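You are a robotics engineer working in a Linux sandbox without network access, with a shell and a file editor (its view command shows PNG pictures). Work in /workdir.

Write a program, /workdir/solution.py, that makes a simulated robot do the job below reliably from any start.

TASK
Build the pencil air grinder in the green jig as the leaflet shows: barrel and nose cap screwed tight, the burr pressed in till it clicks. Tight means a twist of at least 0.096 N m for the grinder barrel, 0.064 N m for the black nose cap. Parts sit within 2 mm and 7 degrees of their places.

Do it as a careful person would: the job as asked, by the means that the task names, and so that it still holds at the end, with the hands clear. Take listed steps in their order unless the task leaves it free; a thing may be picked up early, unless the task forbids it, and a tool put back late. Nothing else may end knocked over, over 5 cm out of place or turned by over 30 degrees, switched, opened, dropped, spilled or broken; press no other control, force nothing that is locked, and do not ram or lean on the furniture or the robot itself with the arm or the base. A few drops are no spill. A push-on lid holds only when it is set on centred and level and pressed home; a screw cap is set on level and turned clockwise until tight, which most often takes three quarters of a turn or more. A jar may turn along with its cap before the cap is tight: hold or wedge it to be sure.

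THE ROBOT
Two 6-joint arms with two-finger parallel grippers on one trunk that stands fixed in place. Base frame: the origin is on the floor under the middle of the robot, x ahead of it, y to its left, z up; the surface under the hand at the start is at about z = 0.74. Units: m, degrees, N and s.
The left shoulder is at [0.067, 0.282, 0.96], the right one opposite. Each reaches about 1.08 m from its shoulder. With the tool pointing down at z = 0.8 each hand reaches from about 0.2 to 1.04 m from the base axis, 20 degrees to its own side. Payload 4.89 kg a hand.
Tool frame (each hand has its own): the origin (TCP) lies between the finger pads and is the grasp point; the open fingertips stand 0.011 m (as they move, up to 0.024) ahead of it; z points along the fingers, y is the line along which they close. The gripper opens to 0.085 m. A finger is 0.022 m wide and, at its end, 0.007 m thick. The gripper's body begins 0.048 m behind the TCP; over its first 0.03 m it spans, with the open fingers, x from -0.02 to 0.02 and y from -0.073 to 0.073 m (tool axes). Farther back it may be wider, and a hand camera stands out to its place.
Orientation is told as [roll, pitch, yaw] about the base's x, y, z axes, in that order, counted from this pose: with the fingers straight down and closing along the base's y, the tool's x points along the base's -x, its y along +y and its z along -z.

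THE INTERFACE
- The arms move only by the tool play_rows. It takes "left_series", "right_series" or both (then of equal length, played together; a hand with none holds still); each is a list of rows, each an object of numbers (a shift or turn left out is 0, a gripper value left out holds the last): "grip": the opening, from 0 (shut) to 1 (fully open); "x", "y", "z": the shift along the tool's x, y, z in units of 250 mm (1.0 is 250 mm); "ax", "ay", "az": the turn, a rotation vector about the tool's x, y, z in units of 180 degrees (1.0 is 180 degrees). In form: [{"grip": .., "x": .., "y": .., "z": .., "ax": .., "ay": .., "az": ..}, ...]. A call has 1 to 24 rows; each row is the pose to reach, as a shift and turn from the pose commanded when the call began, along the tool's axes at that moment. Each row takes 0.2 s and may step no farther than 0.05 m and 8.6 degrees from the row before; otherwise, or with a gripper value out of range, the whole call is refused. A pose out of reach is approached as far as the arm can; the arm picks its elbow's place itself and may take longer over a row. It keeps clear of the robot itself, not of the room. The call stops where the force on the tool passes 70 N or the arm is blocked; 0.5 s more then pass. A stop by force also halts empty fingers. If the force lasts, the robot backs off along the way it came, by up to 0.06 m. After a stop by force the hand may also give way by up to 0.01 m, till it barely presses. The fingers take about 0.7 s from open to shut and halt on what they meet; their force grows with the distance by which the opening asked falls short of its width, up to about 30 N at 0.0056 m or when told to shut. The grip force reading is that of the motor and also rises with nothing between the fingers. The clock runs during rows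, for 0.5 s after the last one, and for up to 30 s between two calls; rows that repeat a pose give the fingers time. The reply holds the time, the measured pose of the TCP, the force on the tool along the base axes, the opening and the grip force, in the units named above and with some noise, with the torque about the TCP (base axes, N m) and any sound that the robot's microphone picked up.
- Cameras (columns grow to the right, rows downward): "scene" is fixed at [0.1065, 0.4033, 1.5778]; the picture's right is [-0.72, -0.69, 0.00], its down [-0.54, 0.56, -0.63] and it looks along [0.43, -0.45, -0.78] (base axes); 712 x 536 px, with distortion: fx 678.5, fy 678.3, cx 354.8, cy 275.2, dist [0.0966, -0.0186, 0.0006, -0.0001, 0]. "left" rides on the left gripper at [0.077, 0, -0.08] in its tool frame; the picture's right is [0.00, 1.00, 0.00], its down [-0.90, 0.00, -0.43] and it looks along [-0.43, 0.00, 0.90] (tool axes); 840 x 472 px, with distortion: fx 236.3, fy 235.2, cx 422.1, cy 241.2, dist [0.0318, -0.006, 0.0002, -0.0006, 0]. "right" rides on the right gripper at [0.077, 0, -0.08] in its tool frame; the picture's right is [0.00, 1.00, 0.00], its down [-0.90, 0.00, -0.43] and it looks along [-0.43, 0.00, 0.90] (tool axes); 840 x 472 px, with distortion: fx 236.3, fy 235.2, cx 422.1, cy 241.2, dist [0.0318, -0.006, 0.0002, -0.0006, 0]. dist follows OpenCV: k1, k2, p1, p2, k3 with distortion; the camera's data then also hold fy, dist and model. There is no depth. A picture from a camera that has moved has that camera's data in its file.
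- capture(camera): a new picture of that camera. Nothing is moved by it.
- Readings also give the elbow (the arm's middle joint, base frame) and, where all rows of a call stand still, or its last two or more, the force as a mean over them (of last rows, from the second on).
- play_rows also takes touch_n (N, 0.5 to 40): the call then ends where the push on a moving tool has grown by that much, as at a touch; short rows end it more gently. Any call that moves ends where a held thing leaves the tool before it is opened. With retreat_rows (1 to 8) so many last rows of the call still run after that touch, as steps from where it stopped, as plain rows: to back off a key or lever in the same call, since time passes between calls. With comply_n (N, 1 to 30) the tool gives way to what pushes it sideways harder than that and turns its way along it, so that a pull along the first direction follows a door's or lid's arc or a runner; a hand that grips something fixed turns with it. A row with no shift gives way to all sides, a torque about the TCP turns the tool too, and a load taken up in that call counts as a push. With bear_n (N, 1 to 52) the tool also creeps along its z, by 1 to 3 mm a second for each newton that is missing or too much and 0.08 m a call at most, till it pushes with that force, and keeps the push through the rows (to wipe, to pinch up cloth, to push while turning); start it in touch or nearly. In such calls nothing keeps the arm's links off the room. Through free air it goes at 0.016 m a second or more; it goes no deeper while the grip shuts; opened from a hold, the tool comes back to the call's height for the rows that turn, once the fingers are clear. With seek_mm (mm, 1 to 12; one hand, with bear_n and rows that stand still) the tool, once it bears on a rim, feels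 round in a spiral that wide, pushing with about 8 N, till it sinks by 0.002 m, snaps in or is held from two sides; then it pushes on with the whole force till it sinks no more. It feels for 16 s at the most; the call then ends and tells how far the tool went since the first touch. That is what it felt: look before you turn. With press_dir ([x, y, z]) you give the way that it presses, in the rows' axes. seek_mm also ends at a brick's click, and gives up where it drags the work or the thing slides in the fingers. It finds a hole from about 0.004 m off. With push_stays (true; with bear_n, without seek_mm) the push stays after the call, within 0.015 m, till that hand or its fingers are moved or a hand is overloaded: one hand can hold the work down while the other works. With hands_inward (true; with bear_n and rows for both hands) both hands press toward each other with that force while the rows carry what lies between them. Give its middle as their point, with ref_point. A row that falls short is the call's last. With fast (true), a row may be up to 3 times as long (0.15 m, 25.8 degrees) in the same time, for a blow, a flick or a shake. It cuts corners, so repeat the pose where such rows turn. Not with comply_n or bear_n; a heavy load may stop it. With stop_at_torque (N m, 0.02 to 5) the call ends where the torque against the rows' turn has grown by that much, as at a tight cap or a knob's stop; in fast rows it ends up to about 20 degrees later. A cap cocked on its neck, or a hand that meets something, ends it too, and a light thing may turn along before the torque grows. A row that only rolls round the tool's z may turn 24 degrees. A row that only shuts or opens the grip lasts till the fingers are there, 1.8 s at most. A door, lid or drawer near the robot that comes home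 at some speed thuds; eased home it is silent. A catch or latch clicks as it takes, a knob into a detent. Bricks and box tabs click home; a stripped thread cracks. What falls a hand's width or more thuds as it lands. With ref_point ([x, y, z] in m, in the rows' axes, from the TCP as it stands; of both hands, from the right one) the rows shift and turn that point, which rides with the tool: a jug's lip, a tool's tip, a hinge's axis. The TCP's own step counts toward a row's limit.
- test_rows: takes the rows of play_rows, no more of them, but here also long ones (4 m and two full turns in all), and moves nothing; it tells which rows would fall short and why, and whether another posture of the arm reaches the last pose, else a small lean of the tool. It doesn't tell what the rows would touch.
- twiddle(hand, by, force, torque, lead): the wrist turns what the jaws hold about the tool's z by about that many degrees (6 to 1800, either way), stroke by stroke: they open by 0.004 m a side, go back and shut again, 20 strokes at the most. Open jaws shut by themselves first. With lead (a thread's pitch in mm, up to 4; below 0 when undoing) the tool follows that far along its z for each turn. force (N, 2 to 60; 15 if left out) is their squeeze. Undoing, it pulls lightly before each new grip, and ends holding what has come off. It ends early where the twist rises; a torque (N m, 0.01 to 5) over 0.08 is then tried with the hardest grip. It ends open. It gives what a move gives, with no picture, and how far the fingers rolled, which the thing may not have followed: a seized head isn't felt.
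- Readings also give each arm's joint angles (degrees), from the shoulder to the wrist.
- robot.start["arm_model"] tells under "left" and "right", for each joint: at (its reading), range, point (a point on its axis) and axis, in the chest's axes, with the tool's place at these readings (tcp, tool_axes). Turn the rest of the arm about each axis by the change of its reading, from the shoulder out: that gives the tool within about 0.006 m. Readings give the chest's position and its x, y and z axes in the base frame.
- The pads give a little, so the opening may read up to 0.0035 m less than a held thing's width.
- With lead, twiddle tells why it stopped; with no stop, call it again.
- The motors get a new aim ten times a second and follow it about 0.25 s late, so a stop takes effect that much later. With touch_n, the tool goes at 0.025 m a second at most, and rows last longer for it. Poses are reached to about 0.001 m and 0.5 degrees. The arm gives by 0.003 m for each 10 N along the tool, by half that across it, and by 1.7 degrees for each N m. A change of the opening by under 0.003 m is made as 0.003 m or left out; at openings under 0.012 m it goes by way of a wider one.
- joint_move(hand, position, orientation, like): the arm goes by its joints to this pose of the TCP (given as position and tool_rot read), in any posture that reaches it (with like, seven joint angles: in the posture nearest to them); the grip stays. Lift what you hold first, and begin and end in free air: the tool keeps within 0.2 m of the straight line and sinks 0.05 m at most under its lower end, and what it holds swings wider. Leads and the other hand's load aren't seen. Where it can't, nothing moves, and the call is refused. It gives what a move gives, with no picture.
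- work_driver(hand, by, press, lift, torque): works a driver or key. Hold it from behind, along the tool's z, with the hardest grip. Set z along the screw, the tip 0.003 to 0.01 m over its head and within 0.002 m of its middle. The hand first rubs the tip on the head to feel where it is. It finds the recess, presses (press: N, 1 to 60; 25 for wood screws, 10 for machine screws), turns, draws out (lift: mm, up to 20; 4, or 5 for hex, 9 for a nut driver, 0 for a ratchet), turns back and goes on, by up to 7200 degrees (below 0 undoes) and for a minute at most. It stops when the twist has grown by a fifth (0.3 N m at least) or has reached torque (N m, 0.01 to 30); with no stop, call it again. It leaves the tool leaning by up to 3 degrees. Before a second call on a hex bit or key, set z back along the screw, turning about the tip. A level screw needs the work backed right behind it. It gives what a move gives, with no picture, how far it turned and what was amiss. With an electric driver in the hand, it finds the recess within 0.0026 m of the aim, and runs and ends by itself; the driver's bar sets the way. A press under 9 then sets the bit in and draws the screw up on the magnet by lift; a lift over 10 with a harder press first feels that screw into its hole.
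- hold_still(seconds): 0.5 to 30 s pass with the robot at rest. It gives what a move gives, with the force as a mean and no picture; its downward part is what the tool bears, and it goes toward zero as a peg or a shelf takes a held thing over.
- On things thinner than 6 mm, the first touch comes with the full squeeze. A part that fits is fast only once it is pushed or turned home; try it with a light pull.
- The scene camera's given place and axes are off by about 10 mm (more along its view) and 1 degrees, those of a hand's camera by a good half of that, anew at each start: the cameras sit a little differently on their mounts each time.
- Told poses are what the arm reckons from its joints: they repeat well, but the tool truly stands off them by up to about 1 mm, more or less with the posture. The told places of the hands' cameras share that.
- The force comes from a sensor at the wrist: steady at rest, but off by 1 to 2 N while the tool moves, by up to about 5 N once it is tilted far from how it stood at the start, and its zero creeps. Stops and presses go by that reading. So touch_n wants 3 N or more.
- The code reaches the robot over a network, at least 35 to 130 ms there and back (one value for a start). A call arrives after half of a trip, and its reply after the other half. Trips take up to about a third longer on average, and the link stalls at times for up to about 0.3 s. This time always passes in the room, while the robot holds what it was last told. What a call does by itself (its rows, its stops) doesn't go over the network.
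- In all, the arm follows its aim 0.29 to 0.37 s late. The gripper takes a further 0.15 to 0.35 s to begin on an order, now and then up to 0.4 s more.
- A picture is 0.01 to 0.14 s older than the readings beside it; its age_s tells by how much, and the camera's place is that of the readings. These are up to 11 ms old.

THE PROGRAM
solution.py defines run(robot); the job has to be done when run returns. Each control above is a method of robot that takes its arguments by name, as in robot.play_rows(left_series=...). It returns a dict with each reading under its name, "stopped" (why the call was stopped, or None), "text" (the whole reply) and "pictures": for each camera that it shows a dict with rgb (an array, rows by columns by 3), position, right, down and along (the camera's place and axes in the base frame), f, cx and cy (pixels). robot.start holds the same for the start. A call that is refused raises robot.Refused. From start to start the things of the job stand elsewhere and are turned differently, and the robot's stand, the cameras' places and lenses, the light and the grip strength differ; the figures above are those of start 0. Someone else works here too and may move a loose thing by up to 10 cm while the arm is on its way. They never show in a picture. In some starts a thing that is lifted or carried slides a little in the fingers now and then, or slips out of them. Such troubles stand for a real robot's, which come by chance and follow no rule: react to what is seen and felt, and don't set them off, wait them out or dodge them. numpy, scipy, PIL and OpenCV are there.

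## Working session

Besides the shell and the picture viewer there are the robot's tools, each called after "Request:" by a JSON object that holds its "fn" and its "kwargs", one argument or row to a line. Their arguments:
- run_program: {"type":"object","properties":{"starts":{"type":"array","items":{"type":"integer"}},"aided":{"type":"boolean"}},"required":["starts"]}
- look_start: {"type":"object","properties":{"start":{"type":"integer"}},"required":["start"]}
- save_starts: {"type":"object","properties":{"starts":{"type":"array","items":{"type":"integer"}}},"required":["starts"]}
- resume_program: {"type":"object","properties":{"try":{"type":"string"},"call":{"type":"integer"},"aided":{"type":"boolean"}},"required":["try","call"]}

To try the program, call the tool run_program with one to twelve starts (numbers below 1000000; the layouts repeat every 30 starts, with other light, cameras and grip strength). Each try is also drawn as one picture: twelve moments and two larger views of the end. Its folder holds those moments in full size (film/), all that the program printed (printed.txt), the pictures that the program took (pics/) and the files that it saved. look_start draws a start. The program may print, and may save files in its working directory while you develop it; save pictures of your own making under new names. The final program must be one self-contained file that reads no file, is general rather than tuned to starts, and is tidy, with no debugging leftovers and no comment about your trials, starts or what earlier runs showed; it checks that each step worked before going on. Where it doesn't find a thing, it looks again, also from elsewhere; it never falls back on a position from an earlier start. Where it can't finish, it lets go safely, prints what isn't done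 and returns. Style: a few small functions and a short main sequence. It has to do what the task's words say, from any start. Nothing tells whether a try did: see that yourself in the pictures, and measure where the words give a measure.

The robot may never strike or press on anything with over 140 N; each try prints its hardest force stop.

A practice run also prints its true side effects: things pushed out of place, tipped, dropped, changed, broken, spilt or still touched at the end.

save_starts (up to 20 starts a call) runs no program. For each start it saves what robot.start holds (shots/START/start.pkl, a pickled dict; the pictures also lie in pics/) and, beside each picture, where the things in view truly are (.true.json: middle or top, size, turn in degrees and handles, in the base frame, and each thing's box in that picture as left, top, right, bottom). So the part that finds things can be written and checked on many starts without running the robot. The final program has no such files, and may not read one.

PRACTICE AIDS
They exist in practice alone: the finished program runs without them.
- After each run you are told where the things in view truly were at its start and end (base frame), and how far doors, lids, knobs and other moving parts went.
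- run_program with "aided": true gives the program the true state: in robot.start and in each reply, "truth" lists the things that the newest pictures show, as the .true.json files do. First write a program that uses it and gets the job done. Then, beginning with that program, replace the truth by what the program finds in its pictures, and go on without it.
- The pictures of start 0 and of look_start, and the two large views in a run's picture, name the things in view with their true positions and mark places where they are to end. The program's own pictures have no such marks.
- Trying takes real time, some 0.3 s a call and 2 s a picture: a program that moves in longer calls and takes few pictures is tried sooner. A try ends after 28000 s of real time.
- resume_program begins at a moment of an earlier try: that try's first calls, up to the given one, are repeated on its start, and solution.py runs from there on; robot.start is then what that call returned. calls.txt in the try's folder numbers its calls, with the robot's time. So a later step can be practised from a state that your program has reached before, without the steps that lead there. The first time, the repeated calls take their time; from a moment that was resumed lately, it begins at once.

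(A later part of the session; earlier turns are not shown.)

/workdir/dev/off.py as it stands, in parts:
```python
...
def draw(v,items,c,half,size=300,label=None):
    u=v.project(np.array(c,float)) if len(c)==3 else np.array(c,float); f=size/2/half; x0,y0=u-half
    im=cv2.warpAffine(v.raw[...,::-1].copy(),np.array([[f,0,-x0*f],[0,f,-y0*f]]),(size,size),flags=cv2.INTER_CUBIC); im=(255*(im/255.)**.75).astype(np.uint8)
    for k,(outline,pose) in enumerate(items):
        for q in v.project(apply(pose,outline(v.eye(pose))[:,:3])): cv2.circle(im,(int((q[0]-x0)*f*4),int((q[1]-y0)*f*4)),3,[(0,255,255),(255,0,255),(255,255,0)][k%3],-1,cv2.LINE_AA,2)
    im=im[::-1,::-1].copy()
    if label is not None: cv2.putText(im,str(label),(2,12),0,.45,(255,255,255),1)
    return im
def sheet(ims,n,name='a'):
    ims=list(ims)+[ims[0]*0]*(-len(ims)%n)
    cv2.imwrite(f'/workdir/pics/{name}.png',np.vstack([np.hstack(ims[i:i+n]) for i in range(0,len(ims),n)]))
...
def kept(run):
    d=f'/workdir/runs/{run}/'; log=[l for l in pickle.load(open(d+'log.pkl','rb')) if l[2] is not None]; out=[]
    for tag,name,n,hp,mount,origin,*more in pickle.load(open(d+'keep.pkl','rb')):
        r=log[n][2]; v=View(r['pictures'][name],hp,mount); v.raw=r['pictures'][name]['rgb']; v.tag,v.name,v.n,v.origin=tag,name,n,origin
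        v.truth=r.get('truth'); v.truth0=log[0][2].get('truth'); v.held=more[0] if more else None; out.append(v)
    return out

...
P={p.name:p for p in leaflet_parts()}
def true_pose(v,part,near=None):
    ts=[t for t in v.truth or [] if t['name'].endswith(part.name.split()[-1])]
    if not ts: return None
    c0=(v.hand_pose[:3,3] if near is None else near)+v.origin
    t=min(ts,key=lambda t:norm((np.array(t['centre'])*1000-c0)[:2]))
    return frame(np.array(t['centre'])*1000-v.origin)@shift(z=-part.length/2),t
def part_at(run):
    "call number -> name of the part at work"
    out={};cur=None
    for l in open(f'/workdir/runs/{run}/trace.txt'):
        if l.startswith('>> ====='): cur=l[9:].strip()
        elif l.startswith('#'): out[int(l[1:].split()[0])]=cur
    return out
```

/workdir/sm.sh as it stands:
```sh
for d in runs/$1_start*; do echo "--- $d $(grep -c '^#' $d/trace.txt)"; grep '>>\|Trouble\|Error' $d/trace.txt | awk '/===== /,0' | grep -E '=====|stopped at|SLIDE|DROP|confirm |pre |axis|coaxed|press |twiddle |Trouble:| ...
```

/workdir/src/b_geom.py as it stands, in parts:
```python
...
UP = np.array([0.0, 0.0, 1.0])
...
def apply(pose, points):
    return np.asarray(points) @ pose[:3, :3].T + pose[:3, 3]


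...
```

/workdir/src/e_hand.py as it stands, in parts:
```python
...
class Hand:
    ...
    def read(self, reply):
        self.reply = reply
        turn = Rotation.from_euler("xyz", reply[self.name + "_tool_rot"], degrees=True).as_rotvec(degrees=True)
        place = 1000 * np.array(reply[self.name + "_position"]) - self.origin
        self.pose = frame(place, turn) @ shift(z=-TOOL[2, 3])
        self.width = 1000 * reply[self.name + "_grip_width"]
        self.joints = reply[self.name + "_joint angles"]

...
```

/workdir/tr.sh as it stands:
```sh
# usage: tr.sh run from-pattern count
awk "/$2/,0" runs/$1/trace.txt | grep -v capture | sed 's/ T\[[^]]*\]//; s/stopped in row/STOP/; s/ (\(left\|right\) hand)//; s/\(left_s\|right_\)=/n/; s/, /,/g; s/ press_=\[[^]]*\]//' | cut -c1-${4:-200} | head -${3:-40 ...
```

Request:
{"fn": "run_program", "kwargs": {
  "starts": [66,67,74,87,75,70,77,64,71,72,61,62],
  "aided": true
}}

```text
start 66: the program ran to its end; ended at 971 s after 439 calls; force stops 0; side effects: none; picture: runs/017_start66/film.png
truly, at the start (base frame, m): inlet stem middle [0.615, -0.165, 0.75], turned 80.0 degrees; green seal middle [0.492, 0.282, 0.763], turned -114.0 degrees; ribbed throttle sleeve middle [0.524, 0.208, 0.771], turned -114.0 degrees; green seal middle [0.447, 0.182, 0.763], turned -114.0 degrees; red end plate middle [0.66, 0.296, 0.747], turned 172.0 degrees; vaned rotor middle [0.502, 0.157, 0.793], turned -114.0 degrees; brass liner middle [0.546, 0.258, 0.775], turned -114.0 degrees; blue-sealed bearing middle [0.472, -0.129, 0.765], turned -94.0 degrees; white silencer middle [0.532, -0.133, 0.768], turned -94.0 degrees; grinder barrel middle [0.525, -0.243, 0.797], turned -94.0 degrees; black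 nose cap middle [0.465, -0.239, 0.769], turned -94.0 degrees; golden burr middle [0.469, -0.184, 0.772], turned -94.0 degrees; right parts board middle [0.499, -0.186, 0.752], turned -94.0 degrees; leaflet middle [0.752, -0.071, 0.873], turned -90.0 degrees; left parts board middle [0.497, 0.22, 0.752], turned -114.0 degrees
truly, at the end (base frame, m): inlet stem middle [0.548, 0.025, 0.788], turned 27.0 degrees; green seal middle [0.548, 0.025, 0.787], turned 133.0 degrees; ribbed throttle sleeve middle [0.548, 0.025, 0.799], turned -133.0 degrees; green seal middle [0.548, 0.025, 0.811], turned -109.0 degrees; red end plate middle [0.548, 0.025, 0.822], turned 173.0 degrees; vaned rotor middle [0.548, 0.025, 0.861], turned -120.0 degrees; brass liner middle [0.548, 0.025, 0.843], turned -114.0 degrees; blue-sealed bearing middle [0.548, 0.025, 0.861], turned -95.0 degrees; white silencer middle [0.548, 0.025, 0.872], turned -95.0 degrees; grinder barrel middle [0.548, 0.025, 0.85], turned -111.0 degrees; black nose cap middle [0.548, 0.025, 0.889], turned -92.0 degrees; golden burr middle [0.548, 0.025, 0.909], turned -117.0 degrees; left parts board middle [0.497, 0.22, 0.752], turned -114.0 degrees; right parts board middle [0.499, -0.186, 0.752], turned -94.0 degrees
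real 1313 cpu 27

start 67: the program ran to its end; ended at 895 s after 403 calls; force stops 0; side effects: none; picture: runs/017_start67/film.png
truly, at the start (base frame, m): inlet stem middle [0.717, -0.046, 0.75], turned 57.0 degrees; green seal middle [0.561, 0.178, 0.763], turned -63.0 degrees; ribbed throttle sleeve middle [0.64, 0.156, 0.771], turned -63.0 degrees; green seal middle [0.611, 0.08, 0.763], turned -63.0 degrees; red end plate middle [0.834, 0.115, 0.747], turned 72.0 degrees; vaned rotor middle [0.665, 0.107, 0.793], turned -63.0 degrees; brass liner middle [0.615, 0.205, 0.775], turned -63.0 degrees; blue-sealed bearing middle [0.771, -0.121, 0.765], turned -122.0 degrees; white silencer middle [0.822, -0.154, 0.768], turned -122.0 degrees; grinder barrel middle [0.763, -0.246, 0.797], turned -122.0 degrees; black nose cap middle [0.712, -0.214, 0.769], turned -122.0 degrees; golden burr middle [0.742, -0.168, 0.772], turned -122.0 degrees; left parts board middle [0.613, 0.142, 0.752], turned -63.0 degrees; right parts board middle [0.767, -0.184, 0.752], turned -122.0 degrees; leaflet middle [1.015, 0.037, 0.873], turned -96.0 degrees
truly, at the end (base frame, m): inlet stem middle [0.748, 0.025, 0.788], turned 28.0 degrees; green seal middle [0.748, 0.025, 0.787], turned -62.0 degrees; ribbed throttle sleeve middle [0.748, 0.025, 0.799], turned -61.0 degrees; green seal middle [0.748, 0.025, 0.811], turned -69.0 degrees; red end plate middle [0.748, 0.025, 0.822], turned 34.0 degrees; vaned rotor middle [0.748, 0.025, 0.861], turned -69.0 degrees; brass liner middle [0.748, 0.025, 0.843], turned -69.0 degrees; blue-sealed bearing middle [0.748, 0.025, 0.861], turned -128.0 degrees; white silencer middle [0.748, 0.025, 0.872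], turned -127.0 degrees; grinder barrel middle [0.748, 0.025, 0.85], turned -120.0 degrees; black nose cap middle [0.748, 0.025, 0.889], turned -123.0 degrees; golden burr middle [0.748, 0.025, 0.909], turned -122.0 degrees; left parts board middle [0.613, 0.142, 0.752], turned -63.0 degrees
real 1309 cpu 25

start 74: the program ran to its end; ended at 752 s after 425 calls; force stops 0; side effects: none; picture: runs/017_start74/film.png
truly, at the start (base frame, m): inlet stem middle [0.744, -0.121, 0.75], turned 72.0 degrees; green seal middle [0.568, 0.224, 0.763], turned -88.0 degrees; ribbed throttle sleeve middle [0.63, 0.171, 0.771], turned -88.0 degrees; green seal middle [0.572, 0.114, 0.763], turned -88.0 degrees; red end plate middle [0.703, 0.041, 0.747], turned -122.0 degrees; vaned rotor middle [0.632, 0.116, 0.793], turned -88.0 degrees; brass liner middle [0.628, 0.226, 0.775], turned -88.0 degrees; blue-sealed bearing middle [0.628, -0.164, 0.765], turned -76.0 degrees; white silencer middle [0.686, -0.15, 0.768], turned -76.0 degrees; grinder barrel middle [0.713, -0.256, 0.797], turned -76.0 degrees; black nose cap middle [0.655, -0.271, 0.769], turned -76.0 degrees; golden burr middle [0.641, -0.218, 0.772], turned -76.0 degrees; right parts board middle [0.67, -0.21, 0.752], turned -76.0 degrees; left parts board middle [0.6, 0.17, 0.752], turned -88.0 degrees
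truly, at the end (base frame, m): inlet stem middle [0.698, -0.025, 0.788], turned 153.0 degrees; green seal middle [0.698, -0.025, 0.787], turned -100.0 degrees; ribbed throttle sleeve middle [0.698, -0.025, 0.799], turned -51.0 degrees; green seal middle [0.698, -0.025, 0.811], turned -88.0 degrees; red end plate middle [0.574, 0.015, 0.747], turned 65.0 degrees; vaned rotor middle [0.632, 0.116, 0.793], turned -88.0 degrees; brass liner middle [0.628, 0.226, 0.775], turned -88.0 degrees; blue-sealed bearing middle [0.628, -0.164, 0.765], turned -76.0 degrees; white silencer middle [0.686, -0.15, 0.768], turned -76.0 degrees; grinder barrel middle [0.713, -0.256, 0.797], turned -76.0 degrees; black nose cap middle [0.655, -0.271, 0.769], turned -76.0 degrees; golden burr middle [0.641, -0.218, 0.772], turned -76.0 degrees; left parts board middle [0.6, 0.17, 0.752], turned -88.0 degrees; right parts board middle [0.67, -0.21, 0.752], turned -76.0 degrees; leaflet middle [0.963, -0.036, 0.873], turned -104.0 degrees
Traceback (most recent call last):
  File "solution.py", line 1148, in run
    try: _run(r)
         ~~~~^^^
  File "solution.py", line 1104, in run
    fit_part(bench, part)
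    ~~~~~~~~^^^^^^^^^^^^^
  File "solution.py", line 1090, in fit_part
    raise Trouble(f"the {part.name} would not go in")
<run_path>.Trouble: the red end plate would not go in

real 997 cpu 34

start 87: the program ran to its end; ended at 860 s after 386 calls; force stops 0; side effects: none; picture: runs/017_start87/film.png
truly, at the start (base frame, m): inlet stem middle [0.841, -0.027, 0.75], turned -94.0 degrees; green seal middle [0.624, 0.188, 0.763], turned -71.0 degrees; ribbed throttle sleeve middle [0.699, 0.156, 0.771], turned -71.0 degrees; green seal middle [0.66, 0.084, 0.763], turned -71.0 degrees; red end plate middle [0.822, 0.16, 0.747], turned 153.0 degrees; vaned rotor middle [0.716, 0.104, 0.793], turned -71.0 degrees; brass liner middle [0.681, 0.208, 0.775], turned -71.0 degrees; blue-sealed bearing middle [0.677, -0.16, 0.765], turned -120.0 degrees; white silencer middle [0.729, -0.191, 0.768], turned -120.0 degrees; grinder barrel middle [0.674, -0.286, 0.797], turned -120.0 degrees; black nose cap middle [0.622, -0.255, 0.769], turned -120.0 degrees; golden burr middle [0.65, -0.208, 0.772], turned -120.0 degrees; left parts board middle [0.67, 0.146, 0.752], turned -71.0 degrees; right parts board middle [0.675, -0.223, 0.752], turned -120.0 degrees
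truly, at the end (base frame, m): inlet stem middle [0.748, -0.025, 0.788], turned 87.0 degrees; green seal middle [0.748, -0.025, 0.787], turned -75.0 degrees; ribbed throttle sleeve middle [0.748, -0.025, 0.799], turned -52.0 degrees; green seal middle [0.748, -0.025, 0.811], turned -76.0 degrees; red end plate middle [0.748, -0.025, 0.822], turned 150.0 degrees; vaned rotor middle [0.748, -0.024, 0.861], turned -74.0 degrees; brass liner middle [0.748, -0.024, 0.843], turned -75.0 degrees; blue-sealed bearing middle [0.748, -0.024, 0.861], turned -123.0 degrees; white silencer middle [0.748, -0.024, 0.872], turned -123.0 degrees; grinder barrel middle [0.748, -0.025, 0.85], turned -123.0 degrees; black nose cap middle [0.748, -0.025, 0.889], turned -122.0 degrees; golden burr middle [0.748, -0.024, 0.909], turned -120.0 degrees; right parts board middle [0.675, -0.223, 0.752], turned -120.0 degrees
real 1229 cpu 21

start 75: the program ran to its end; ended at 815 s after 364 calls; force stops 0; side effects: none; picture: runs/017_start75/film.png
truly, at the start (base frame, m): inlet stem middle [0.747, 0.128, 0.754], turned -91.0 degrees; green seal middle [0.679, 0.283, 0.763], turned -82.0 degrees; ribbed throttle sleeve middle [0.746, 0.237, 0.771], turned -82.0 degrees; green seal middle [0.694, 0.174, 0.763], turned -82.0 degrees; red end plate middle [0.812, 0.343, 0.747], turned 137.0 degrees; vaned rotor middle [0.754, 0.182, 0.793], turned -82.0 degrees; brass liner middle [0.739, 0.291, 0.775], turned -82.0 degrees; blue-sealed bearing middle [0.701, -0.124, 0.765], turned -101.0 degrees; white silencer middle [0.76, -0.136, 0.768], turned -101.0 degrees; grinder barrel middle [0.739, -0.244, 0.797], turned -101.0 degrees; black nose cap middle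 [0.68, -0.232, 0.769], turned -101.0 degrees; golden burr middle [0.691, -0.178, 0.772], turned -101.0 degrees; right parts board middle [0.72, -0.184, 0.752], turned -101.0 degrees; left parts board middle [0.716, 0.233, 0.752], turned -82.0 degrees
truly, at the end (base frame, m): inlet stem middle [0.748, 0.025, 0.788], turned -32.0 degrees; ribbed throttle sleeve middle [0.748, 0.025, 0.799], turned -51.0 degrees; green seal middle [0.748, 0.025, 0.811], turned -80.0 degrees; red end plate middle [0.748, 0.025, 0.822], turned 138.0 degrees; vaned rotor middle [0.748, 0.025, 0.861], turned -79.0 degrees; brass liner middle [0.748, 0.025, 0.843], turned -80.0 degrees; blue-sealed bearing middle [0.748, 0.025, 0.861], turned -101.0 degrees; white silencer middle [0.748, 0.025, 0.872], turned -99.0 degrees; grinder barrel middle [0.748, 0.025, 0.85], turned -100.0 degrees; black nose cap middle [0.748, 0.025, 0.889], turned -100.0 degrees; golden burr middle [0.748, 0.025, 0.909], turned -103.0 degrees; left parts board middle [0.716, 0.233, 0.752], turned -82.0 degrees
real 1174 cpu 19

start 70: the program ran to its end; ended at 775 s after 340 calls; force stops 0; side effects: none; picture: runs/017_start70/film.png
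truly, at the start (base frame, m): inlet stem middle [0.596, 0.013, 0.78], turned -116.0 degrees; green seal middle [0.58, 0.215, 0.763], turned -83.0 degrees; ribbed throttle sleeve middle [0.646, 0.168, 0.771], turned -83.0 degrees; green seal middle [0.594, 0.106, 0.763], turned -83.0 degrees; red end plate middle [0.516, 0.18, 0.747], turned -23.0 degrees; vaned rotor middle [0.654, 0.114, 0.793], turned -83.0 degrees; brass liner middle [0.639, 0.223, 0.775], turned -83.0 degrees; blue-sealed bearing middle [0.582, -0.164, 0.765], turned -81.0 degrees; white silencer middle [0.641, -0.155, 0.768], turned -81.0 degrees; grinder barrel middle [0.658, -0.263, 0.797], turned -81.0 degrees; black nose cap middle [0.599, -0.273, 0.769], turned -81.0 degrees; golden burr middle [0.591, -0.218, 0.772], turned -81.0 degrees; left parts board middle [0.617, 0.165, 0.752], turned -83.0 degrees; right parts board middle [0.62, -0.214, 0.752], turned -81.0 degrees; leaflet middle [0.825, -0.005, 0.873], turned -90.0 degrees
truly, at the end (base frame, m): inlet stem middle [0.598, -0.025, 0.788], turned -92.0 degrees; green seal middle [0.598, -0.025, 0.787], turned -76.0 degrees; ribbed throttle sleeve middle [0.598, -0.025, 0.799], turned -54.0 degrees; green seal middle [0.598, -0.025, 0.811], turned -78.0 degrees; red end plate middle [0.598, -0.025, 0.822], turned -27.0 degrees; vaned rotor middle [0.598, -0.025, 0.861], turned -86.0 degrees; brass liner middle [0.598, -0.025, 0.843], turned -87.0 degrees; blue-sealed bearing middle [0.598, -0.025, 0.861], turned -78.0 degrees; white silencer middle [0.598, -0.025, 0.872], turned -85.0 degrees; grinder barrel middle [0.598, -0.025, 0.85], turned -81.0 degrees; black nose cap middle [0.598, -0.025, 0.889], turned -80.0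 degrees; golden burr middle [0.598, -0.025, 0.909], turned -80.0 degrees; right parts board middle [0.62, -0.214, 0.752], turned -81.0 degrees; left parts board middle [0.617, 0.165, 0.752], turned -83.0 degrees
real 1250 cpu 19

start 77: the program ran to its end; ended at 778 s after 335 calls; force stops 0; side effects: none; picture: runs/017_start77/film.png
truly, at the start (base frame, m): inlet stem middle [0.553, 0.073, 0.78], turned 160.0 degrees; green seal middle [0.428, 0.304, 0.763], turned -121.0 degrees; ribbed throttle sleeve middle [0.45, 0.226, 0.771], turned -121.0 degrees; green seal middle [0.371, 0.21, 0.763], turned -121.0 degrees; red end plate middle [0.46, -0.02, 0.747], turned 23.0 degrees; vaned rotor middle [0.422, 0.179, 0.793], turned -121.0 degrees; brass liner middle [0.479, 0.273, 0.775], turned -121.0 degrees; blue-sealed bearing middle [0.414, -0.169, 0.765], turned -53.0 degrees; white silencer middle [0.462, -0.133, 0.768], turned -53.0 degrees; grinder barrel middle [0.529, -0.22, 0.797], turned -53.0 degrees; black nose cap middle [0.481, -0.257, 0.769], turned -53.0 degrees; golden burr middle [0.448, -0.213, 0.772], turned -53.0 degrees; right parts board middle [0.472, -0.195, 0.752], turned -53.0 degrees; left parts board middle [0.425, 0.242, 0.752], turned -121.0 degrees; leaflet middle [0.827, -0.007, 0.873], turned -94.0 degrees
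truly, at the end (base frame, m): inlet stem middle [0.548, 0.025, 0.788], turned -151.0 degrees; green seal middle [0.548, 0.025, 0.787], turned -125.0 degrees; ribbed throttle sleeve middle [0.547, 0.025, 0.799], turned -125.0 degrees; green seal middle [0.548, 0.025, 0.811], turned -117.0 degrees; red end plate middle [0.548, 0.025, 0.822], turned 18.0 degrees; vaned rotor middle [0.547, 0.025, 0.861], turned -126.0 degrees; brass liner middle [0.548, 0.025, 0.843], turned -125.0 degrees; blue-sealed bearing middle [0.548, 0.025, 0.861], turned -57.0 degrees; white silencer middle [0.548, 0.025, 0.872], turned -57.0 degrees; grinder barrel middle [0.548, 0.025, 0.85], turned -56.0 degrees; black nose cap middle [0.548, 0.025, 0.889], turned -52.0 degrees; golden burr middle [0.547, 0.025, 0.909], turned -52.0 degrees; left parts board middle [0.425, 0.242, 0.752], turned -121.0 degrees; right parts board middle [0.472, -0.195, 0.752], turned -53.0 degrees
real 1222 cpu 19

start 64: the program ran to its end; ended at 813 s after 353 calls; force stops 0; side effects: none; picture: runs/017_start64/film.png
truly, at the start (base frame, m): inlet stem middle [0.736, -0.193, 0.772], turned 97.0 degrees; green seal middle [0.454, 0.21, 0.763], turned -54.0 degrees; ribbed throttle sleeve middle [0.535, 0.2, 0.771], turned -54.0 degrees; green seal middle [0.518, 0.12, 0.763], turned -54.0 degrees; red end plate middle [0.488, 0.099, 0.747], turned 69.0 degrees; vaned rotor middle [0.567, 0.155, 0.793], turned -54.0 degrees; brass liner middle [0.503, 0.245, 0.775], turned -54.0 degrees; blue-sealed bearing middle [0.51, -0.082, 0.765], turned -101.0 degrees; white silencer middle [0.569, -0.093, 0.768], turned -101.0 degrees; grinder barrel middle [0.548, -0.201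, 0.797], turned -101.0 degrees; black nose cap middle [0.489, -0.189, 0.769], turned -101.0 degrees; golden burr middle [0.5, -0.136, 0.772], turned -101.0 degrees; right parts board middle [0.529, -0.141, 0.752], turned -101.0 degrees; left parts board middle [0.511, 0.182, 0.752], turned -54.0 degrees; leaflet middle [0.944, 0.014, 0.873], turned -88.0 degrees
truly, at the end (base frame, m): inlet stem middle [0.648, 0.025, 0.788], turned 147.0 degrees; green seal middle [0.648, 0.025, 0.787], turned -51.0 degrees; ribbed throttle sleeve middle [0.648, 0.025, 0.799], turned -58.0 degrees; green seal middle [0.648, 0.025, 0.811], turned -53.0 degrees; red end plate middle [0.648, 0.025, 0.822], turned -161.0 degrees; vaned rotor middle [0.648, 0.025, 0.861], turned -63.0 degrees; brass liner middle [0.648, 0.025, 0.843], turned -65.0 degrees; blue-sealed bearing middle [0.648, 0.025, 0.861], turned -109.0 degrees; white silencer middle [0.648, 0.025, 0.872], turned -106.0 degrees; grinder barrel middle [0.648, 0.025, 0.85], turned -108.0 degrees; black nose cap middle [0.648, 0.025, 0.889], turned -111.0 degrees; golden burr middle [0.648, 0.025, 0.909], turned -103.0 degrees; left parts board middle [0.511, 0.182, 0.752], turned -54.0 degrees; right parts board middle [0.529, -0.141, 0.752], turned -101.0 degrees
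real 1235 cpu 18

start 71: the program ran to its end; ended at 281 s after 156 calls; force stops 0; side effects: none; picture: runs/017_start71/film.png
truly, at the start (base frame, m): inlet stem middle [0.679, 0.114, 0.772], turned 106.0 degrees; green seal middle [0.7, 0.275, 0.763], turned -60.0 degrees; ribbed throttle sleeve middle [0.78, 0.258, 0.771], turned -60.0 degrees; green seal middle [0.756, 0.18, 0.763], turned -60.0 degrees; red end plate middle [0.873, -0.005, 0.747], turned 10.0 degrees; vaned rotor middle [0.807, 0.21, 0.793], turned -60.0 degrees; brass liner middle [0.752, 0.306, 0.775], turned -60.0 degrees; blue-sealed bearing middle [0.66, -0.121, 0.765], turned -124.0 degrees; white silencer middle [0.71, -0.154, 0.768], turned -124.0 degrees; grinder barrel middle [0.649, -0.246, 0.797], turned -124.0 degrees; black nose cap middle [0.599, -0.212, 0.769], turned -124.0 degrees; golden burr middle [0.63, -0.167, 0.772], turned -124.0 degrees; right parts board middle [0.655, -0.183, 0.752], turned -124.0 degrees; left parts board middle [0.754, 0.243, 0.752], turned -60.0 degrees
truly, at the end (base frame, m): inlet stem middle [0.748, 0.025, 0.788], turned 149.0 degrees; green seal middle [0.748, 0.025, 0.787], turned -50.0 degrees; ribbed throttle sleeve middle [0.748, 0.025, 0.799], turned -57.0 degrees; green seal middle [0.749, 0.025, 0.811], turned -52.0 degrees; red end plate middle [0.873, -0.005, 0.747], turned 10.0 degrees; vaned rotor middle [0.807, 0.21, 0.793], turned -60.0 degrees; brass liner middle [0.752, 0.306, 0.775], turned -60.0 degrees; blue-sealed bearing middle [0.66, -0.121, 0.765], turned -124.0 degrees; white silencer middle [0.71, -0.154, 0.768], turned -124.0 degrees; grinder barrel middle [0.649, -0.246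, 0.797], turned -124.0 degrees; black nose cap middle [0.599, -0.212, 0.769], turned -124.0 degrees; golden burr middle [0.63, -0.167, 0.772], turned -124.0 degrees; leaflet middle [1.01, -0.006, 0.873], turned -86.0 degrees; left parts board middle [0.754, 0.243, 0.752], turned -60.0 degrees; right parts board middle [0.655, -0.183, 0.752], turned -124.0 degrees

  File "solution.py", line 1104, in run
    fit_part(bench, part)
    ~~~~~~~~^^^^^^^^^^^^^
  File "solution.py", line 1083, in fit_part
    if try_fitting(bench, part):
       ~~~~~~~~~~~^^^^^^^^^^^^^
  File "solution.py", line 1064, in try_fitting
    if not take(bench, part):
           ~~~~^^^^^^^^^^^^^
  File "solution.py", line 866, in take
    grasp, opening = choose_grasp(bench, part)
                     ~~~~~~~~~~~~^^^^^^^^^^^^^
  File "solution.py", line 857, in choose_grasp
    raise Trouble(f"the {part.name} is out of reach")
<run_path>.Trouble: the red end plate is out of reach

real 432 cpu 13

start 72: the program ran to its end; ended at 769 s after 343 calls; force stops 0; side effects: none; picture: runs/017_start72/film.png
truly, at the start (base frame, m): inlet stem middle [0.652, -0.035, 0.772], turned 141.0 degrees; green seal middle [0.535, 0.25, 0.763], turned -124.0 degrees; ribbed throttle sleeve middle [0.554, 0.171, 0.771], turned -124.0 degrees; green seal middle [0.474, 0.158, 0.763], turned -124.0 degrees; red end plate middle [0.527, 0.04, 0.747], turned 149.0 degrees; vaned rotor middle [0.523, 0.125, 0.793], turned -124.0 degrees; brass liner middle [0.585, 0.216, 0.775], turned -124.0 degrees; blue-sealed bearing middle [0.569, -0.154, 0.765], turned -95.0 degrees; white silencer middle [0.628, -0.159, 0.768], turned -95.0 degrees; grinder barrel middle [0.619, -0.268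, 0.797], turned -95.0 degrees; black nose cap middle [0.56, -0.263, 0.769], turned -95.0 degrees; golden burr middle [0.564, -0.209, 0.772], turned -95.0 degrees; left parts board middle [0.529, 0.187, 0.752], turned -124.0 degrees; right parts board middle [0.594, -0.211, 0.752], turned -95.0 degrees; leaflet middle [0.848, 0.054, 0.873], turned -76.0 degrees
truly, at the end (base frame, m): inlet stem middle [0.598, -0.025, 0.788], turned 147.0 degrees; green seal middle [0.598, -0.025, 0.787], turned -126.0 degrees; ribbed throttle sleeve middle [0.598, -0.025, 0.799], turned -126.0 degrees; green seal middle [0.598, -0.025, 0.811], turned -104.0 degrees; red end plate middle [0.598, -0.025, 0.822], turned 145.0 degrees; vaned rotor middle [0.598, -0.025, 0.861], turned -133.0 degrees; brass liner middle [0.598, -0.025, 0.843], turned -130.0 degrees; blue-sealed bearing middle [0.598, -0.025, 0.861], turned -99.0 degrees; white silencer middle [0.598, -0.025, 0.872], turned -102.0 degrees; grinder barrel middle [0.598, -0.025, 0.85], turned -99.0 degrees; black nose cap middle [0.598, -0.025, 0.889], turned -96.0 degrees; golden burr middle [0.598, -0.025, 0.909], turned -95.0 degrees; left parts board middle [0.529, 0.187, 0.752], turned -124.0 degrees; right parts board middle [0.594, -0.211, 0.752], turned -95.0 degrees
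real 1160 cpu 16

start 61: the program ran to its end; ended at 778 s after 345 calls; force stops 0; side effects: none; picture: runs/017_start61/film.png
truly, at the start (base frame, m): inlet stem middle [0.703, 0.099, 0.772], turned 20.0 degrees; green seal middle [0.461, 0.178, 0.763], turned -85.0 degrees; ribbed throttle sleeve middle [0.526, 0.129, 0.771], turned -85.0 degrees; green seal middle [0.471, 0.069, 0.763], turned -85.0 degrees; red end plate middle [0.699, 0.293, 0.747], turned -155.0 degrees; vaned rotor middle [0.531, 0.074, 0.793], turned -85.0 degrees; brass liner middle [0.521, 0.184, 0.775], turned -85.0 degrees; blue-sealed bearing middle [0.627, -0.163, 0.765], turned -74.0 degrees; white silencer middle [0.684, -0.147, 0.768], turned -74.0 degrees; grinder barrel middle [0.714, -0.252, 0.797], turned -74.0 degrees; black nose cap middle [0.657, -0.269, 0.769], turned -74.0 degrees; golden burr middle [0.642, -0.216, 0.772], turned -74.0 degrees; right parts board middle [0.671, -0.208, 0.752], turned -74.0 degrees; left parts board middle [0.496, 0.126, 0.752], turned -85.0 degrees; leaflet middle [0.896, 0.038, 0.873], turned -80.0 degrees
truly, at the end (base frame, m): inlet stem middle [0.598, 0.025, 0.788], turned 28.0 degrees; green seal middle [0.598, 0.025, 0.787], turned -87.0 degrees; ribbed throttle sleeve middle [0.598, 0.025, 0.799], turned -57.0 degrees; green seal middle [0.598, 0.025, 0.811], turned -80.0 degrees; red end plate middle [0.598, 0.025, 0.822], turned -161.0 degrees; vaned rotor middle [0.597, 0.025, 0.861], turned -77.0 degrees; brass liner middle [0.598, 0.025, 0.843], turned -88.0 degrees; blue-sealed bearing middle [0.598, 0.025, 0.861], turned -77.0 degrees; white silencer middle [0.598, 0.025, 0.872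], turned -77.0 degrees; grinder barrel middle [0.598, 0.025, 0.85], turned -77.0 degrees; black nose cap middle [0.598, 0.025, 0.889], turned -74.0 degrees; golden burr middle [0.597, 0.025, 0.909], turned -74.0 degrees; left parts board middle [0.496, 0.126, 0.752], turned -85.0 degrees; right parts board middle [0.671, -0.208, 0.752], turned -74.0 degrees
real 1184 cpu 16

start 62: the program ran to its end; ended at 764 s after 332 calls; force stops 0; side effects: none; picture: runs/017_start62/film.png
truly, at the start (base frame, m): inlet stem middle [0.707, 0.007, 0.772], turned -149.0 degrees; green seal middle [0.641, 0.212, 0.763], turned -127.0 degrees; ribbed throttle sleeve middle [0.655, 0.132, 0.771], turned -127.0 degrees; green seal middle [0.574, 0.125, 0.763], turned -127.0 degrees; red end plate middle [0.584, -0.023, 0.747], turned 131.0 degrees; vaned rotor middle [0.622, 0.088, 0.793], turned -127.0 degrees; brass liner middle [0.689, 0.176, 0.775], turned -127.0 degrees; blue-sealed bearing middle [0.517, -0.179, 0.765], turned -90.0 degrees; white silencer middle [0.577, -0.179, 0.768], turned -90.0 degrees; grinder barrel middle [0.578, -0.289, 0.797], turned -90.0 degrees; black nose cap middle [0.518, -0.289, 0.769], turned -90.0 degrees; golden burr middle [0.518, -0.234, 0.772], turned -90.0 degrees; left parts board middle [0.632, 0.15, 0.752], turned -127.0 degrees; right parts board middle [0.548, -0.234, 0.752], turned -90.0 degrees; leaflet middle [0.892, -0.089, 0.873], turned -89.0 degrees
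truly, at the end (base frame, m): inlet stem middle [0.648, -0.075, 0.788], turned -153.0 degrees; green seal middle [0.648, -0.074, 0.787], turned -133.0 degrees; ribbed throttle sleeve middle [0.648, -0.074, 0.799], turned -133.0 degrees; green seal middle [0.648, -0.074, 0.811], turned -133.0 degrees; red end plate middle [0.648, -0.075, 0.822], turned 124.0 degrees; vaned rotor middle [0.648, -0.075, 0.861], turned -131.0 degrees; brass liner middle [0.648, -0.075, 0.843], turned -134.0 degrees; blue-sealed bearing middle [0.648, -0.075, 0.861], turned -98.0 degrees; white silencer middle [0.648, -0.075, 0.872], turned -98.0 degrees; grinder barrel middle [0.648, -0.075, 0.85], turned -90.0 degrees; black nose cap middle [0.648, -0.075, 0.889], turned -91.0 degrees; golden burr middle [0.648, -0.075, 0.909], turned -89.0 degrees; right parts board middle [0.548, -0.234, 0.752], turned -90.0 degrees; left parts board middle [0.632, 0.15, 0.752], turned -127.0 degrees
real 1161 cpu 17
```

```bash
cd /workdir; sh sm.sh 017
```

```text
--- runs/017_start61 345
 | inlet: @12.5 ~7.9 @0.1 | first: @29.0 | thrott: @33.2 | second: @57.9 ~57.8 @58.2 ~58.0 @58.1 ~52.7 @52.9 | red: @58.5 | rotor: @66.8 | brass: @72.8 | bearin: @101.4 | silenc: @109.3 | barrel: @61.5 T1020.0 T1441.0 | nose: @127.6 T1020.0 T1095.0 | burr: @134.5 P0.7 P-0.6
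--- runs/017_start62 332
 | inlet: SLIDE-13.8 @-0.4 | first: @28.8 | thrott: @32.7 | second: @52.8 | red: @58.7 | rotor: @66.7 | brass: @72.7 | bearin: @101.4 | silenc: @109.5 | barrel: @61.9 T1030.0 T1441.0 | nose: @127.6 T1030.0 T1073.0 | burr: @134.3 P0.6 P-0.7
--- runs/017_start64 353
 | inlet: @12.0 ~12.6 ~12.7 ~12.2 ~7.1 @0.0 | first: @58.2 ~48.7 @29.0 | thrott: @33.0 | second: @58.2 ~52.8 @52.9 | red: @58.5 | rotor: @67.0 | brass: @73.0 | bearin: @101.3 | silenc: @109.6 | barrel: @61.6 T1020.0 T1439.0 | nose: @127.8 T1020.0 T1087.0 | burr: @134.3 P0.9 P-0.5
--- runs/017_start66 439
 | inlet: CRAMPED27.35 PUT R PUT DROPPED R PUT R PUT R @12.6 ~10.4 ~1.1 @0.8 | first: DROPPED R @28.9 | thrott: @32.7 | second: @57.9 ~55.7 @57.5 ~52.7 @52.6 | red: @58.4 | rotor: @67.0 | brass: @72.8 | bearin: @101.5 | silenc: @109.4 | barrel: SLIDE-14.4 @62.0 T1020.0 T1452.0 | nose: @127.2 T1020.0 T1071.0 | burr: @134.0 P0.9 P-0.6
--- runs/017_start67 403
 | inlet: PUT R PUT R @12.3 ~12.7 ~12.6 ~11.9 ~4.7 @4.6 | first: @57.7 ~48.7 @28.7 | thrott: @58.0 ~53.7 @33.0 | second: @52.8 | red: PUT R @58.2 | rotor: @67.0 | brass: @72.9 | bearin: @101.7 | silenc: @109.1 | barrel: @116.3 ~100.5 @61.4 T1030.0 T1441.0 | nose: @127.5 T1030.0 T1068.0 | burr: @134.1 P-0.5
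--- runs/017_start70 340
 | inlet: @12.6 ~12.0 ~7.4 @0.0 | first: @57.7 ~47.9 @28.8 | thrott: @32.8 | second: @58.2 ~52.9 @53.1 | red: @59.4 | rotor: @67.0 | brass: @73.0 | bearin: @133.1 ~121.2 @101.5 | silenc: @109.4 | barrel: @61.6 T1030.0 T1465.0 | nose: @127.8 T1030.0 T1069.0 | burr: @134.4 P0.7 P-0.3
--- runs/017_start71 156
 | inlet: @12.3 ~12.5 ~12.3 ~9.3 @0.0 | first: @58.2 ~42.6 @29.3 | thrott: @32.8 | second: @58.0 ~52.6 @52.8 | red: <run_path>.Trouble:theredendplateisoutofreach
--- runs/017_start72 343
 | inlet: @12.2 ~4.9 @4.5 | first: @29.2 | thrott: @33.2 | second: @58.3 ~58.2 @58.4 ~58.2 @52.9 | red: @58.6 | rotor: @67.0 | brass: @73.0 | bearin: @101.3 | silenc: @109.4 | barrel: @61.6 T1030.0 T1452.0 | nose: @127.5 T1030.0 T1075.0 | burr: @134.2 P0.7 P-0.6
--- runs/017_start74 425
 | inlet: PUT R PUT DROPPED R PUT R @12.2 ~7.6 @0.1 | first: DROPPED R @57.8 ~51.1 @29.0 | thrott: @58.0 ~53.3 @33.0 | second: @52.8 | red: CRAMPED7.86 PUT R PUT DROPPED R PUT R PUT R PUT R PUT R PUT R PUT R PUT R PUT R <run_path>.Trouble:theredendplatewouldnotgoin
--- runs/017_start75 364
 | inlet: p0.39 PUT R @12.2 ~12.5 ~12.2 ~9.4 @-0.2 | first: @28.6 | thrott: @32.9 | second: @52.8 | red: @58.4 | rotor: @67.0 | brass: @73.1 | bearin: @101.5 | silenc: @109.6 | barrel: @61.1 T1030.0 T1450.0 | nose: @127.2 T1030.0 T1069.0 | burr: @134.1 P0.7 P-0.3
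--- runs/017_start77 335
 | inlet: @12.0 ~12.4 ~12.4 ~11.8 ~5.3 @5.2 | first: @29.0 | thrott: @32.7 | second: @58.0 ~52.7 @52.7 | red: @58.5 | rotor: @67.0 | brass: @73.0 | bearin: @101.6 | silenc: @109.4 | barrel: @61.3 T1020.0 T1459.0 | nose: @127.5 T1020.0 T1106.0 | burr: @134.0 P0.7 P-0.6
--- runs/017_start87 386
 | inlet: PUT R PUT R @12.5 ~12.1 ~7.7 @0.0 | first: @28.8 | thrott: @58.0 ~58.0 @58.0 ~51.1 @32.7 | second: @52.9 | red: @58.5 | rotor: @67.0 | brass: @72.8 | bearin: @101.4 | silenc: @109.4 | barrel: @61.6 T1030.0 T1443.0 | nose: @127.4 T1030.0 T1104.0 | burr: @134.1 P0.6 P-0.8
```

```bash
cd /workdir && sh tr.sh 017_start74 '===== red' 400 170 | grep '>> rec\|>> put\|>> held\|STOP\|CRAMP\|>>    truth-est red' | cut -c1-150 | head -60
cat > dev/t1.py <<'E'
exec(open('/workdir/dev/off.py').read())
run=sys.argv[1]; name=sys.argv[2]
vs=kept(run); pa=part_at(run); p=P[name]
sel=[v for v in vs if pa.get(v.n)==name and 'axis' not in v.tag and 'search' not in v.tag][int(sys.argv[3]):int(sys.argv[4])]
ims=[]
for v in sel:
    t=true_pose(v,p)
    if t: ims.append(draw(v,[],apply(t[0],p.length/2*UP),25+p.length*1.3,210,f'{v.n} {v.tag[:16]} {t[1]["tilt"]}'))
sheet(ims,6)
E
python dev/t1.py 017_start74 'red end plate' 0 24
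```

```text
>> CRAMPED 7.86
>>    truth-est red end plate [ 0.   0.9 -0.7] tilt 52 49.32 yaw -122.0
>> held 0.15 -0.52 14.7
>> put down [-120   30    0] -75 0
#249  n24 touch_=3 t457.4 l [578.0,4.3,771.9] [-0.3,0.0,-74.9] F[0.3,-0.3,0.8] w14.7 g31.7 STOP 18: touch
>> recognise [[0.82,0.92,-120.87,32.26,0.0,112.99,51.82],[0.81,0.91,-120.85,32.25,0.0,112.96,52.63],[0.76,0.86,-121.03,32.24,0.0,110.88,49.5]]
>>    truth-est red end plate [ 0.4  0.1 -0.6] tilt 52 51.82 yaw 65.0
>>    truth-est red end plate [ 0.3  0.1 -0.6] tilt 52 51.63 yaw 65.0
>> held -0.31 -0.27 15.2
>> put down [-120   30    0] -75 51.82
#266  n12 t482.5 l [578.2,3.0,877.4] [0.1,9.2,-72.2] F[0.8,0.0,0.2] w0.0 g26.2 heard: thud | STOP 6: the held thing left the tool; the commanded pose 
>> recognise [[0.71,0.71,-111.16,83.65,0.0,0.0,180.0],[0.61,0.71,-111.3,83.6,0.0,244.71,175.95],[0.57,0.57,-111.44,83.56,0.0,0.0,0.0]]
>>    truth-est red end plate [-0.3  0.7 -0.1] tilt 180 180.0 yaw -71.0
>>    truth-est red end plate [-0.1  0.9 -0.1] tilt 180 180.0 yaw -71.0
>> held -0.06 -0.02 15.6
>> put down [-120   30    0] -75 0
#286  n24 touch_=3 t516.8 l [577.7,4.3,769.4] [0.1,0.2,-74.6] F[0.2,0.0,1.0] w15.6 g31.8 STOP 20: touch
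>> recognise [[0.72,0.72,-122.36,37.89,0.0,0.0,180.0],[0.62,0.72,-122.3,37.85,0.0,327.99,177.63],[0.59,0.59,-122.57,37.83,0.0,0.0,0.0]]
>>    truth-est red end plate [-0.1  0.5 -0.1] tilt 180 180.0 yaw -145.0
>>    truth-est red end plate [-0.1  0.7 -0.1] tilt 180 180.0 yaw -145.0
>> held 0.23 0.62 15.2
>> put down [-120   30    0] -75 0
#305  n24 touch_=3 t549.1 l [577.8,4.7,768.9] [-0.1,0.1,-74.8] F[-0.2,-0.2,0.6] w15.2 g31.3 STOP 18: touch
>> recognise [[0.74,0.74,-122.1,39.61,0.0,0.0,180.0],[0.67,0.77,-122.18,39.55,0.0,257.34,176.83],[0.59,0.59,-122.37,39.47,0.0,0.0,0.0]]
>>    truth-est red end plate [ 0.6  0.8 -0.1] tilt 180 180.0 yaw 139.0
>>    truth-est red end plate [ 0.6  0.7 -0.1] tilt 180 180.0 yaw 139.0
>> held -0.07 -0.01 15.6
>> put down [-120   30    0] -75 0
#324  n24 touch_=3 t581.2 l [578.1,4.3,769.4] [0.0,0.1,-75.1] F[0.1,-0.3,0.6] w15.6 g31.9 STOP 18: touch
>> recognise [[0.72,0.72,-122.64,38.89,0.0,0.0,180.0],[0.62,0.72,-122.71,38.83,0.0,243.52,176.44],[0.5,0.5,-122.87,38.72,0.0,0.0,0.0]]
>>    truth-est red end plate [ 0.2  0.5 -0.1] tilt 180 180.0 yaw 64.0
>>    truth-est red end plate [ 0.2  1.  -0.1] tilt 180 180.0 yaw 64.0
>> held -0.11 -0.33 15.6
>> put down [-120   30    0] -75 0
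#343  n24 touch_=3 t613.5 l [578.0,4.3,769.6] [-0.1,0.0,-74.7] F[-0.3,-0.1,1.1] w15.6 g32.3 STOP 20: touch
>> recognise [[0.74,0.74,-122.03,38.18,0.0,0.0,180.0],[0.66,0.76,-122.0,38.14,0.0,328.57,177.03],[0.49,0.49,-122.19,38.1,0.0,0.0,0.0]]
>>    truth-est red end plate [ 0.6  0.2 -0.1] tilt 180 180.0 yaw -11.0
>>    truth-est red end plate [ 0.7  0.2 -0.1] tilt 180 180.0 yaw -11.0
>> held -0.04 0.22 15.2
>> put down [-120   30    0] -75 0
#362  n24 touch_=3 t645.9 l [577.6,4.5,769.2] [0.3,0.1,-74.9] F[0.0,0.0,0.9] w15.2 g31.5 STOP 19: touch
>> recognise [[0.68,0.68,-123.55,41.5,0.0,0.0,180.0],[0.56,0.56,-123.89,41.26,0.0,0.0,0.0],[0.54,0.64,-123.67,41.48,0.0,188.18,176.52]]
>>    truth-est red end plate [ 0.1 -0.1 -0.1] tilt 180 180.0 yaw -87.0
>>    truth-est red end plate [ 0.1  0.  -0.1] tilt 180 180.0 yaw -87.0
>> held -0.19 0.37 15.6
>> put down [-120   30    0] -75 0
#381  n24 touch_=3 t678.2 l [577.7,4.2,768.6] [0.0,0.0,-74.7] F[0.0,-0.1,1.3] w15.6 g31.9 STOP 20: touch
>> recognise [[0.74,0.74,-122.92,39.52,0.0,0.0,180.0],[0.65,0.75,-122.88,39.49,0.0,314.49,177.6],[0.52,0.52,-123.11,39.33,0.0,0.0,0.0]]
>>    truth-est red end plate [ 0.5 -0.1 -0.1] tilt 180 180.0 yaw -144.0
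>>    truth-est red end plate [ 0.5  0.1 -0.1] tilt 180 180.0 yaw -144.0
>> held -0.24 0.44 15.2
>> put down [-120   30    0] -75 0
#400  n24 touch_=3 t710.4 l [577.5,4.2,769.3] [0.1,0.0,-75.0] F[0.0,-0.4,1.0] w15.2 g31.6 STOP 19: touch
>> recognise [[0.68,0.68,-121.97,41.56,0.0,0.0,180.0],[0.58,0.68,-122.09,41.49,0.0,125.39,174.84],[0.55,0.55,-122.29,41.4,0.0,0.0,0.0]]
>>    truth-est red end plate [ 0.5  0.8 -0.1] tilt 180 180.0 yaw 139.0
>>    truth-est red end plate [ 0.3  0.8 -0.1] tilt 180 180.0 yaw 139.0
>> held -0.14 0.03 15.6
>> put down [-120   30    0] -75 0
#419  n24 touch_=3 t742.9 l [577.5,3.9,769.5] [0.1,0.1,-75.1] F[0.0,0.0,0.7] w15.6 g31.9 STOP 19: touch
>> recognise [[0.74,0.74,-123.54,39.68,0.0,0.0,180.0],[0.66,0.76,-123.52,39.63,0.0,314.95,177.89],[0.48,0.48,-123.73,39.66,0.0,0.0,0.0]]
```

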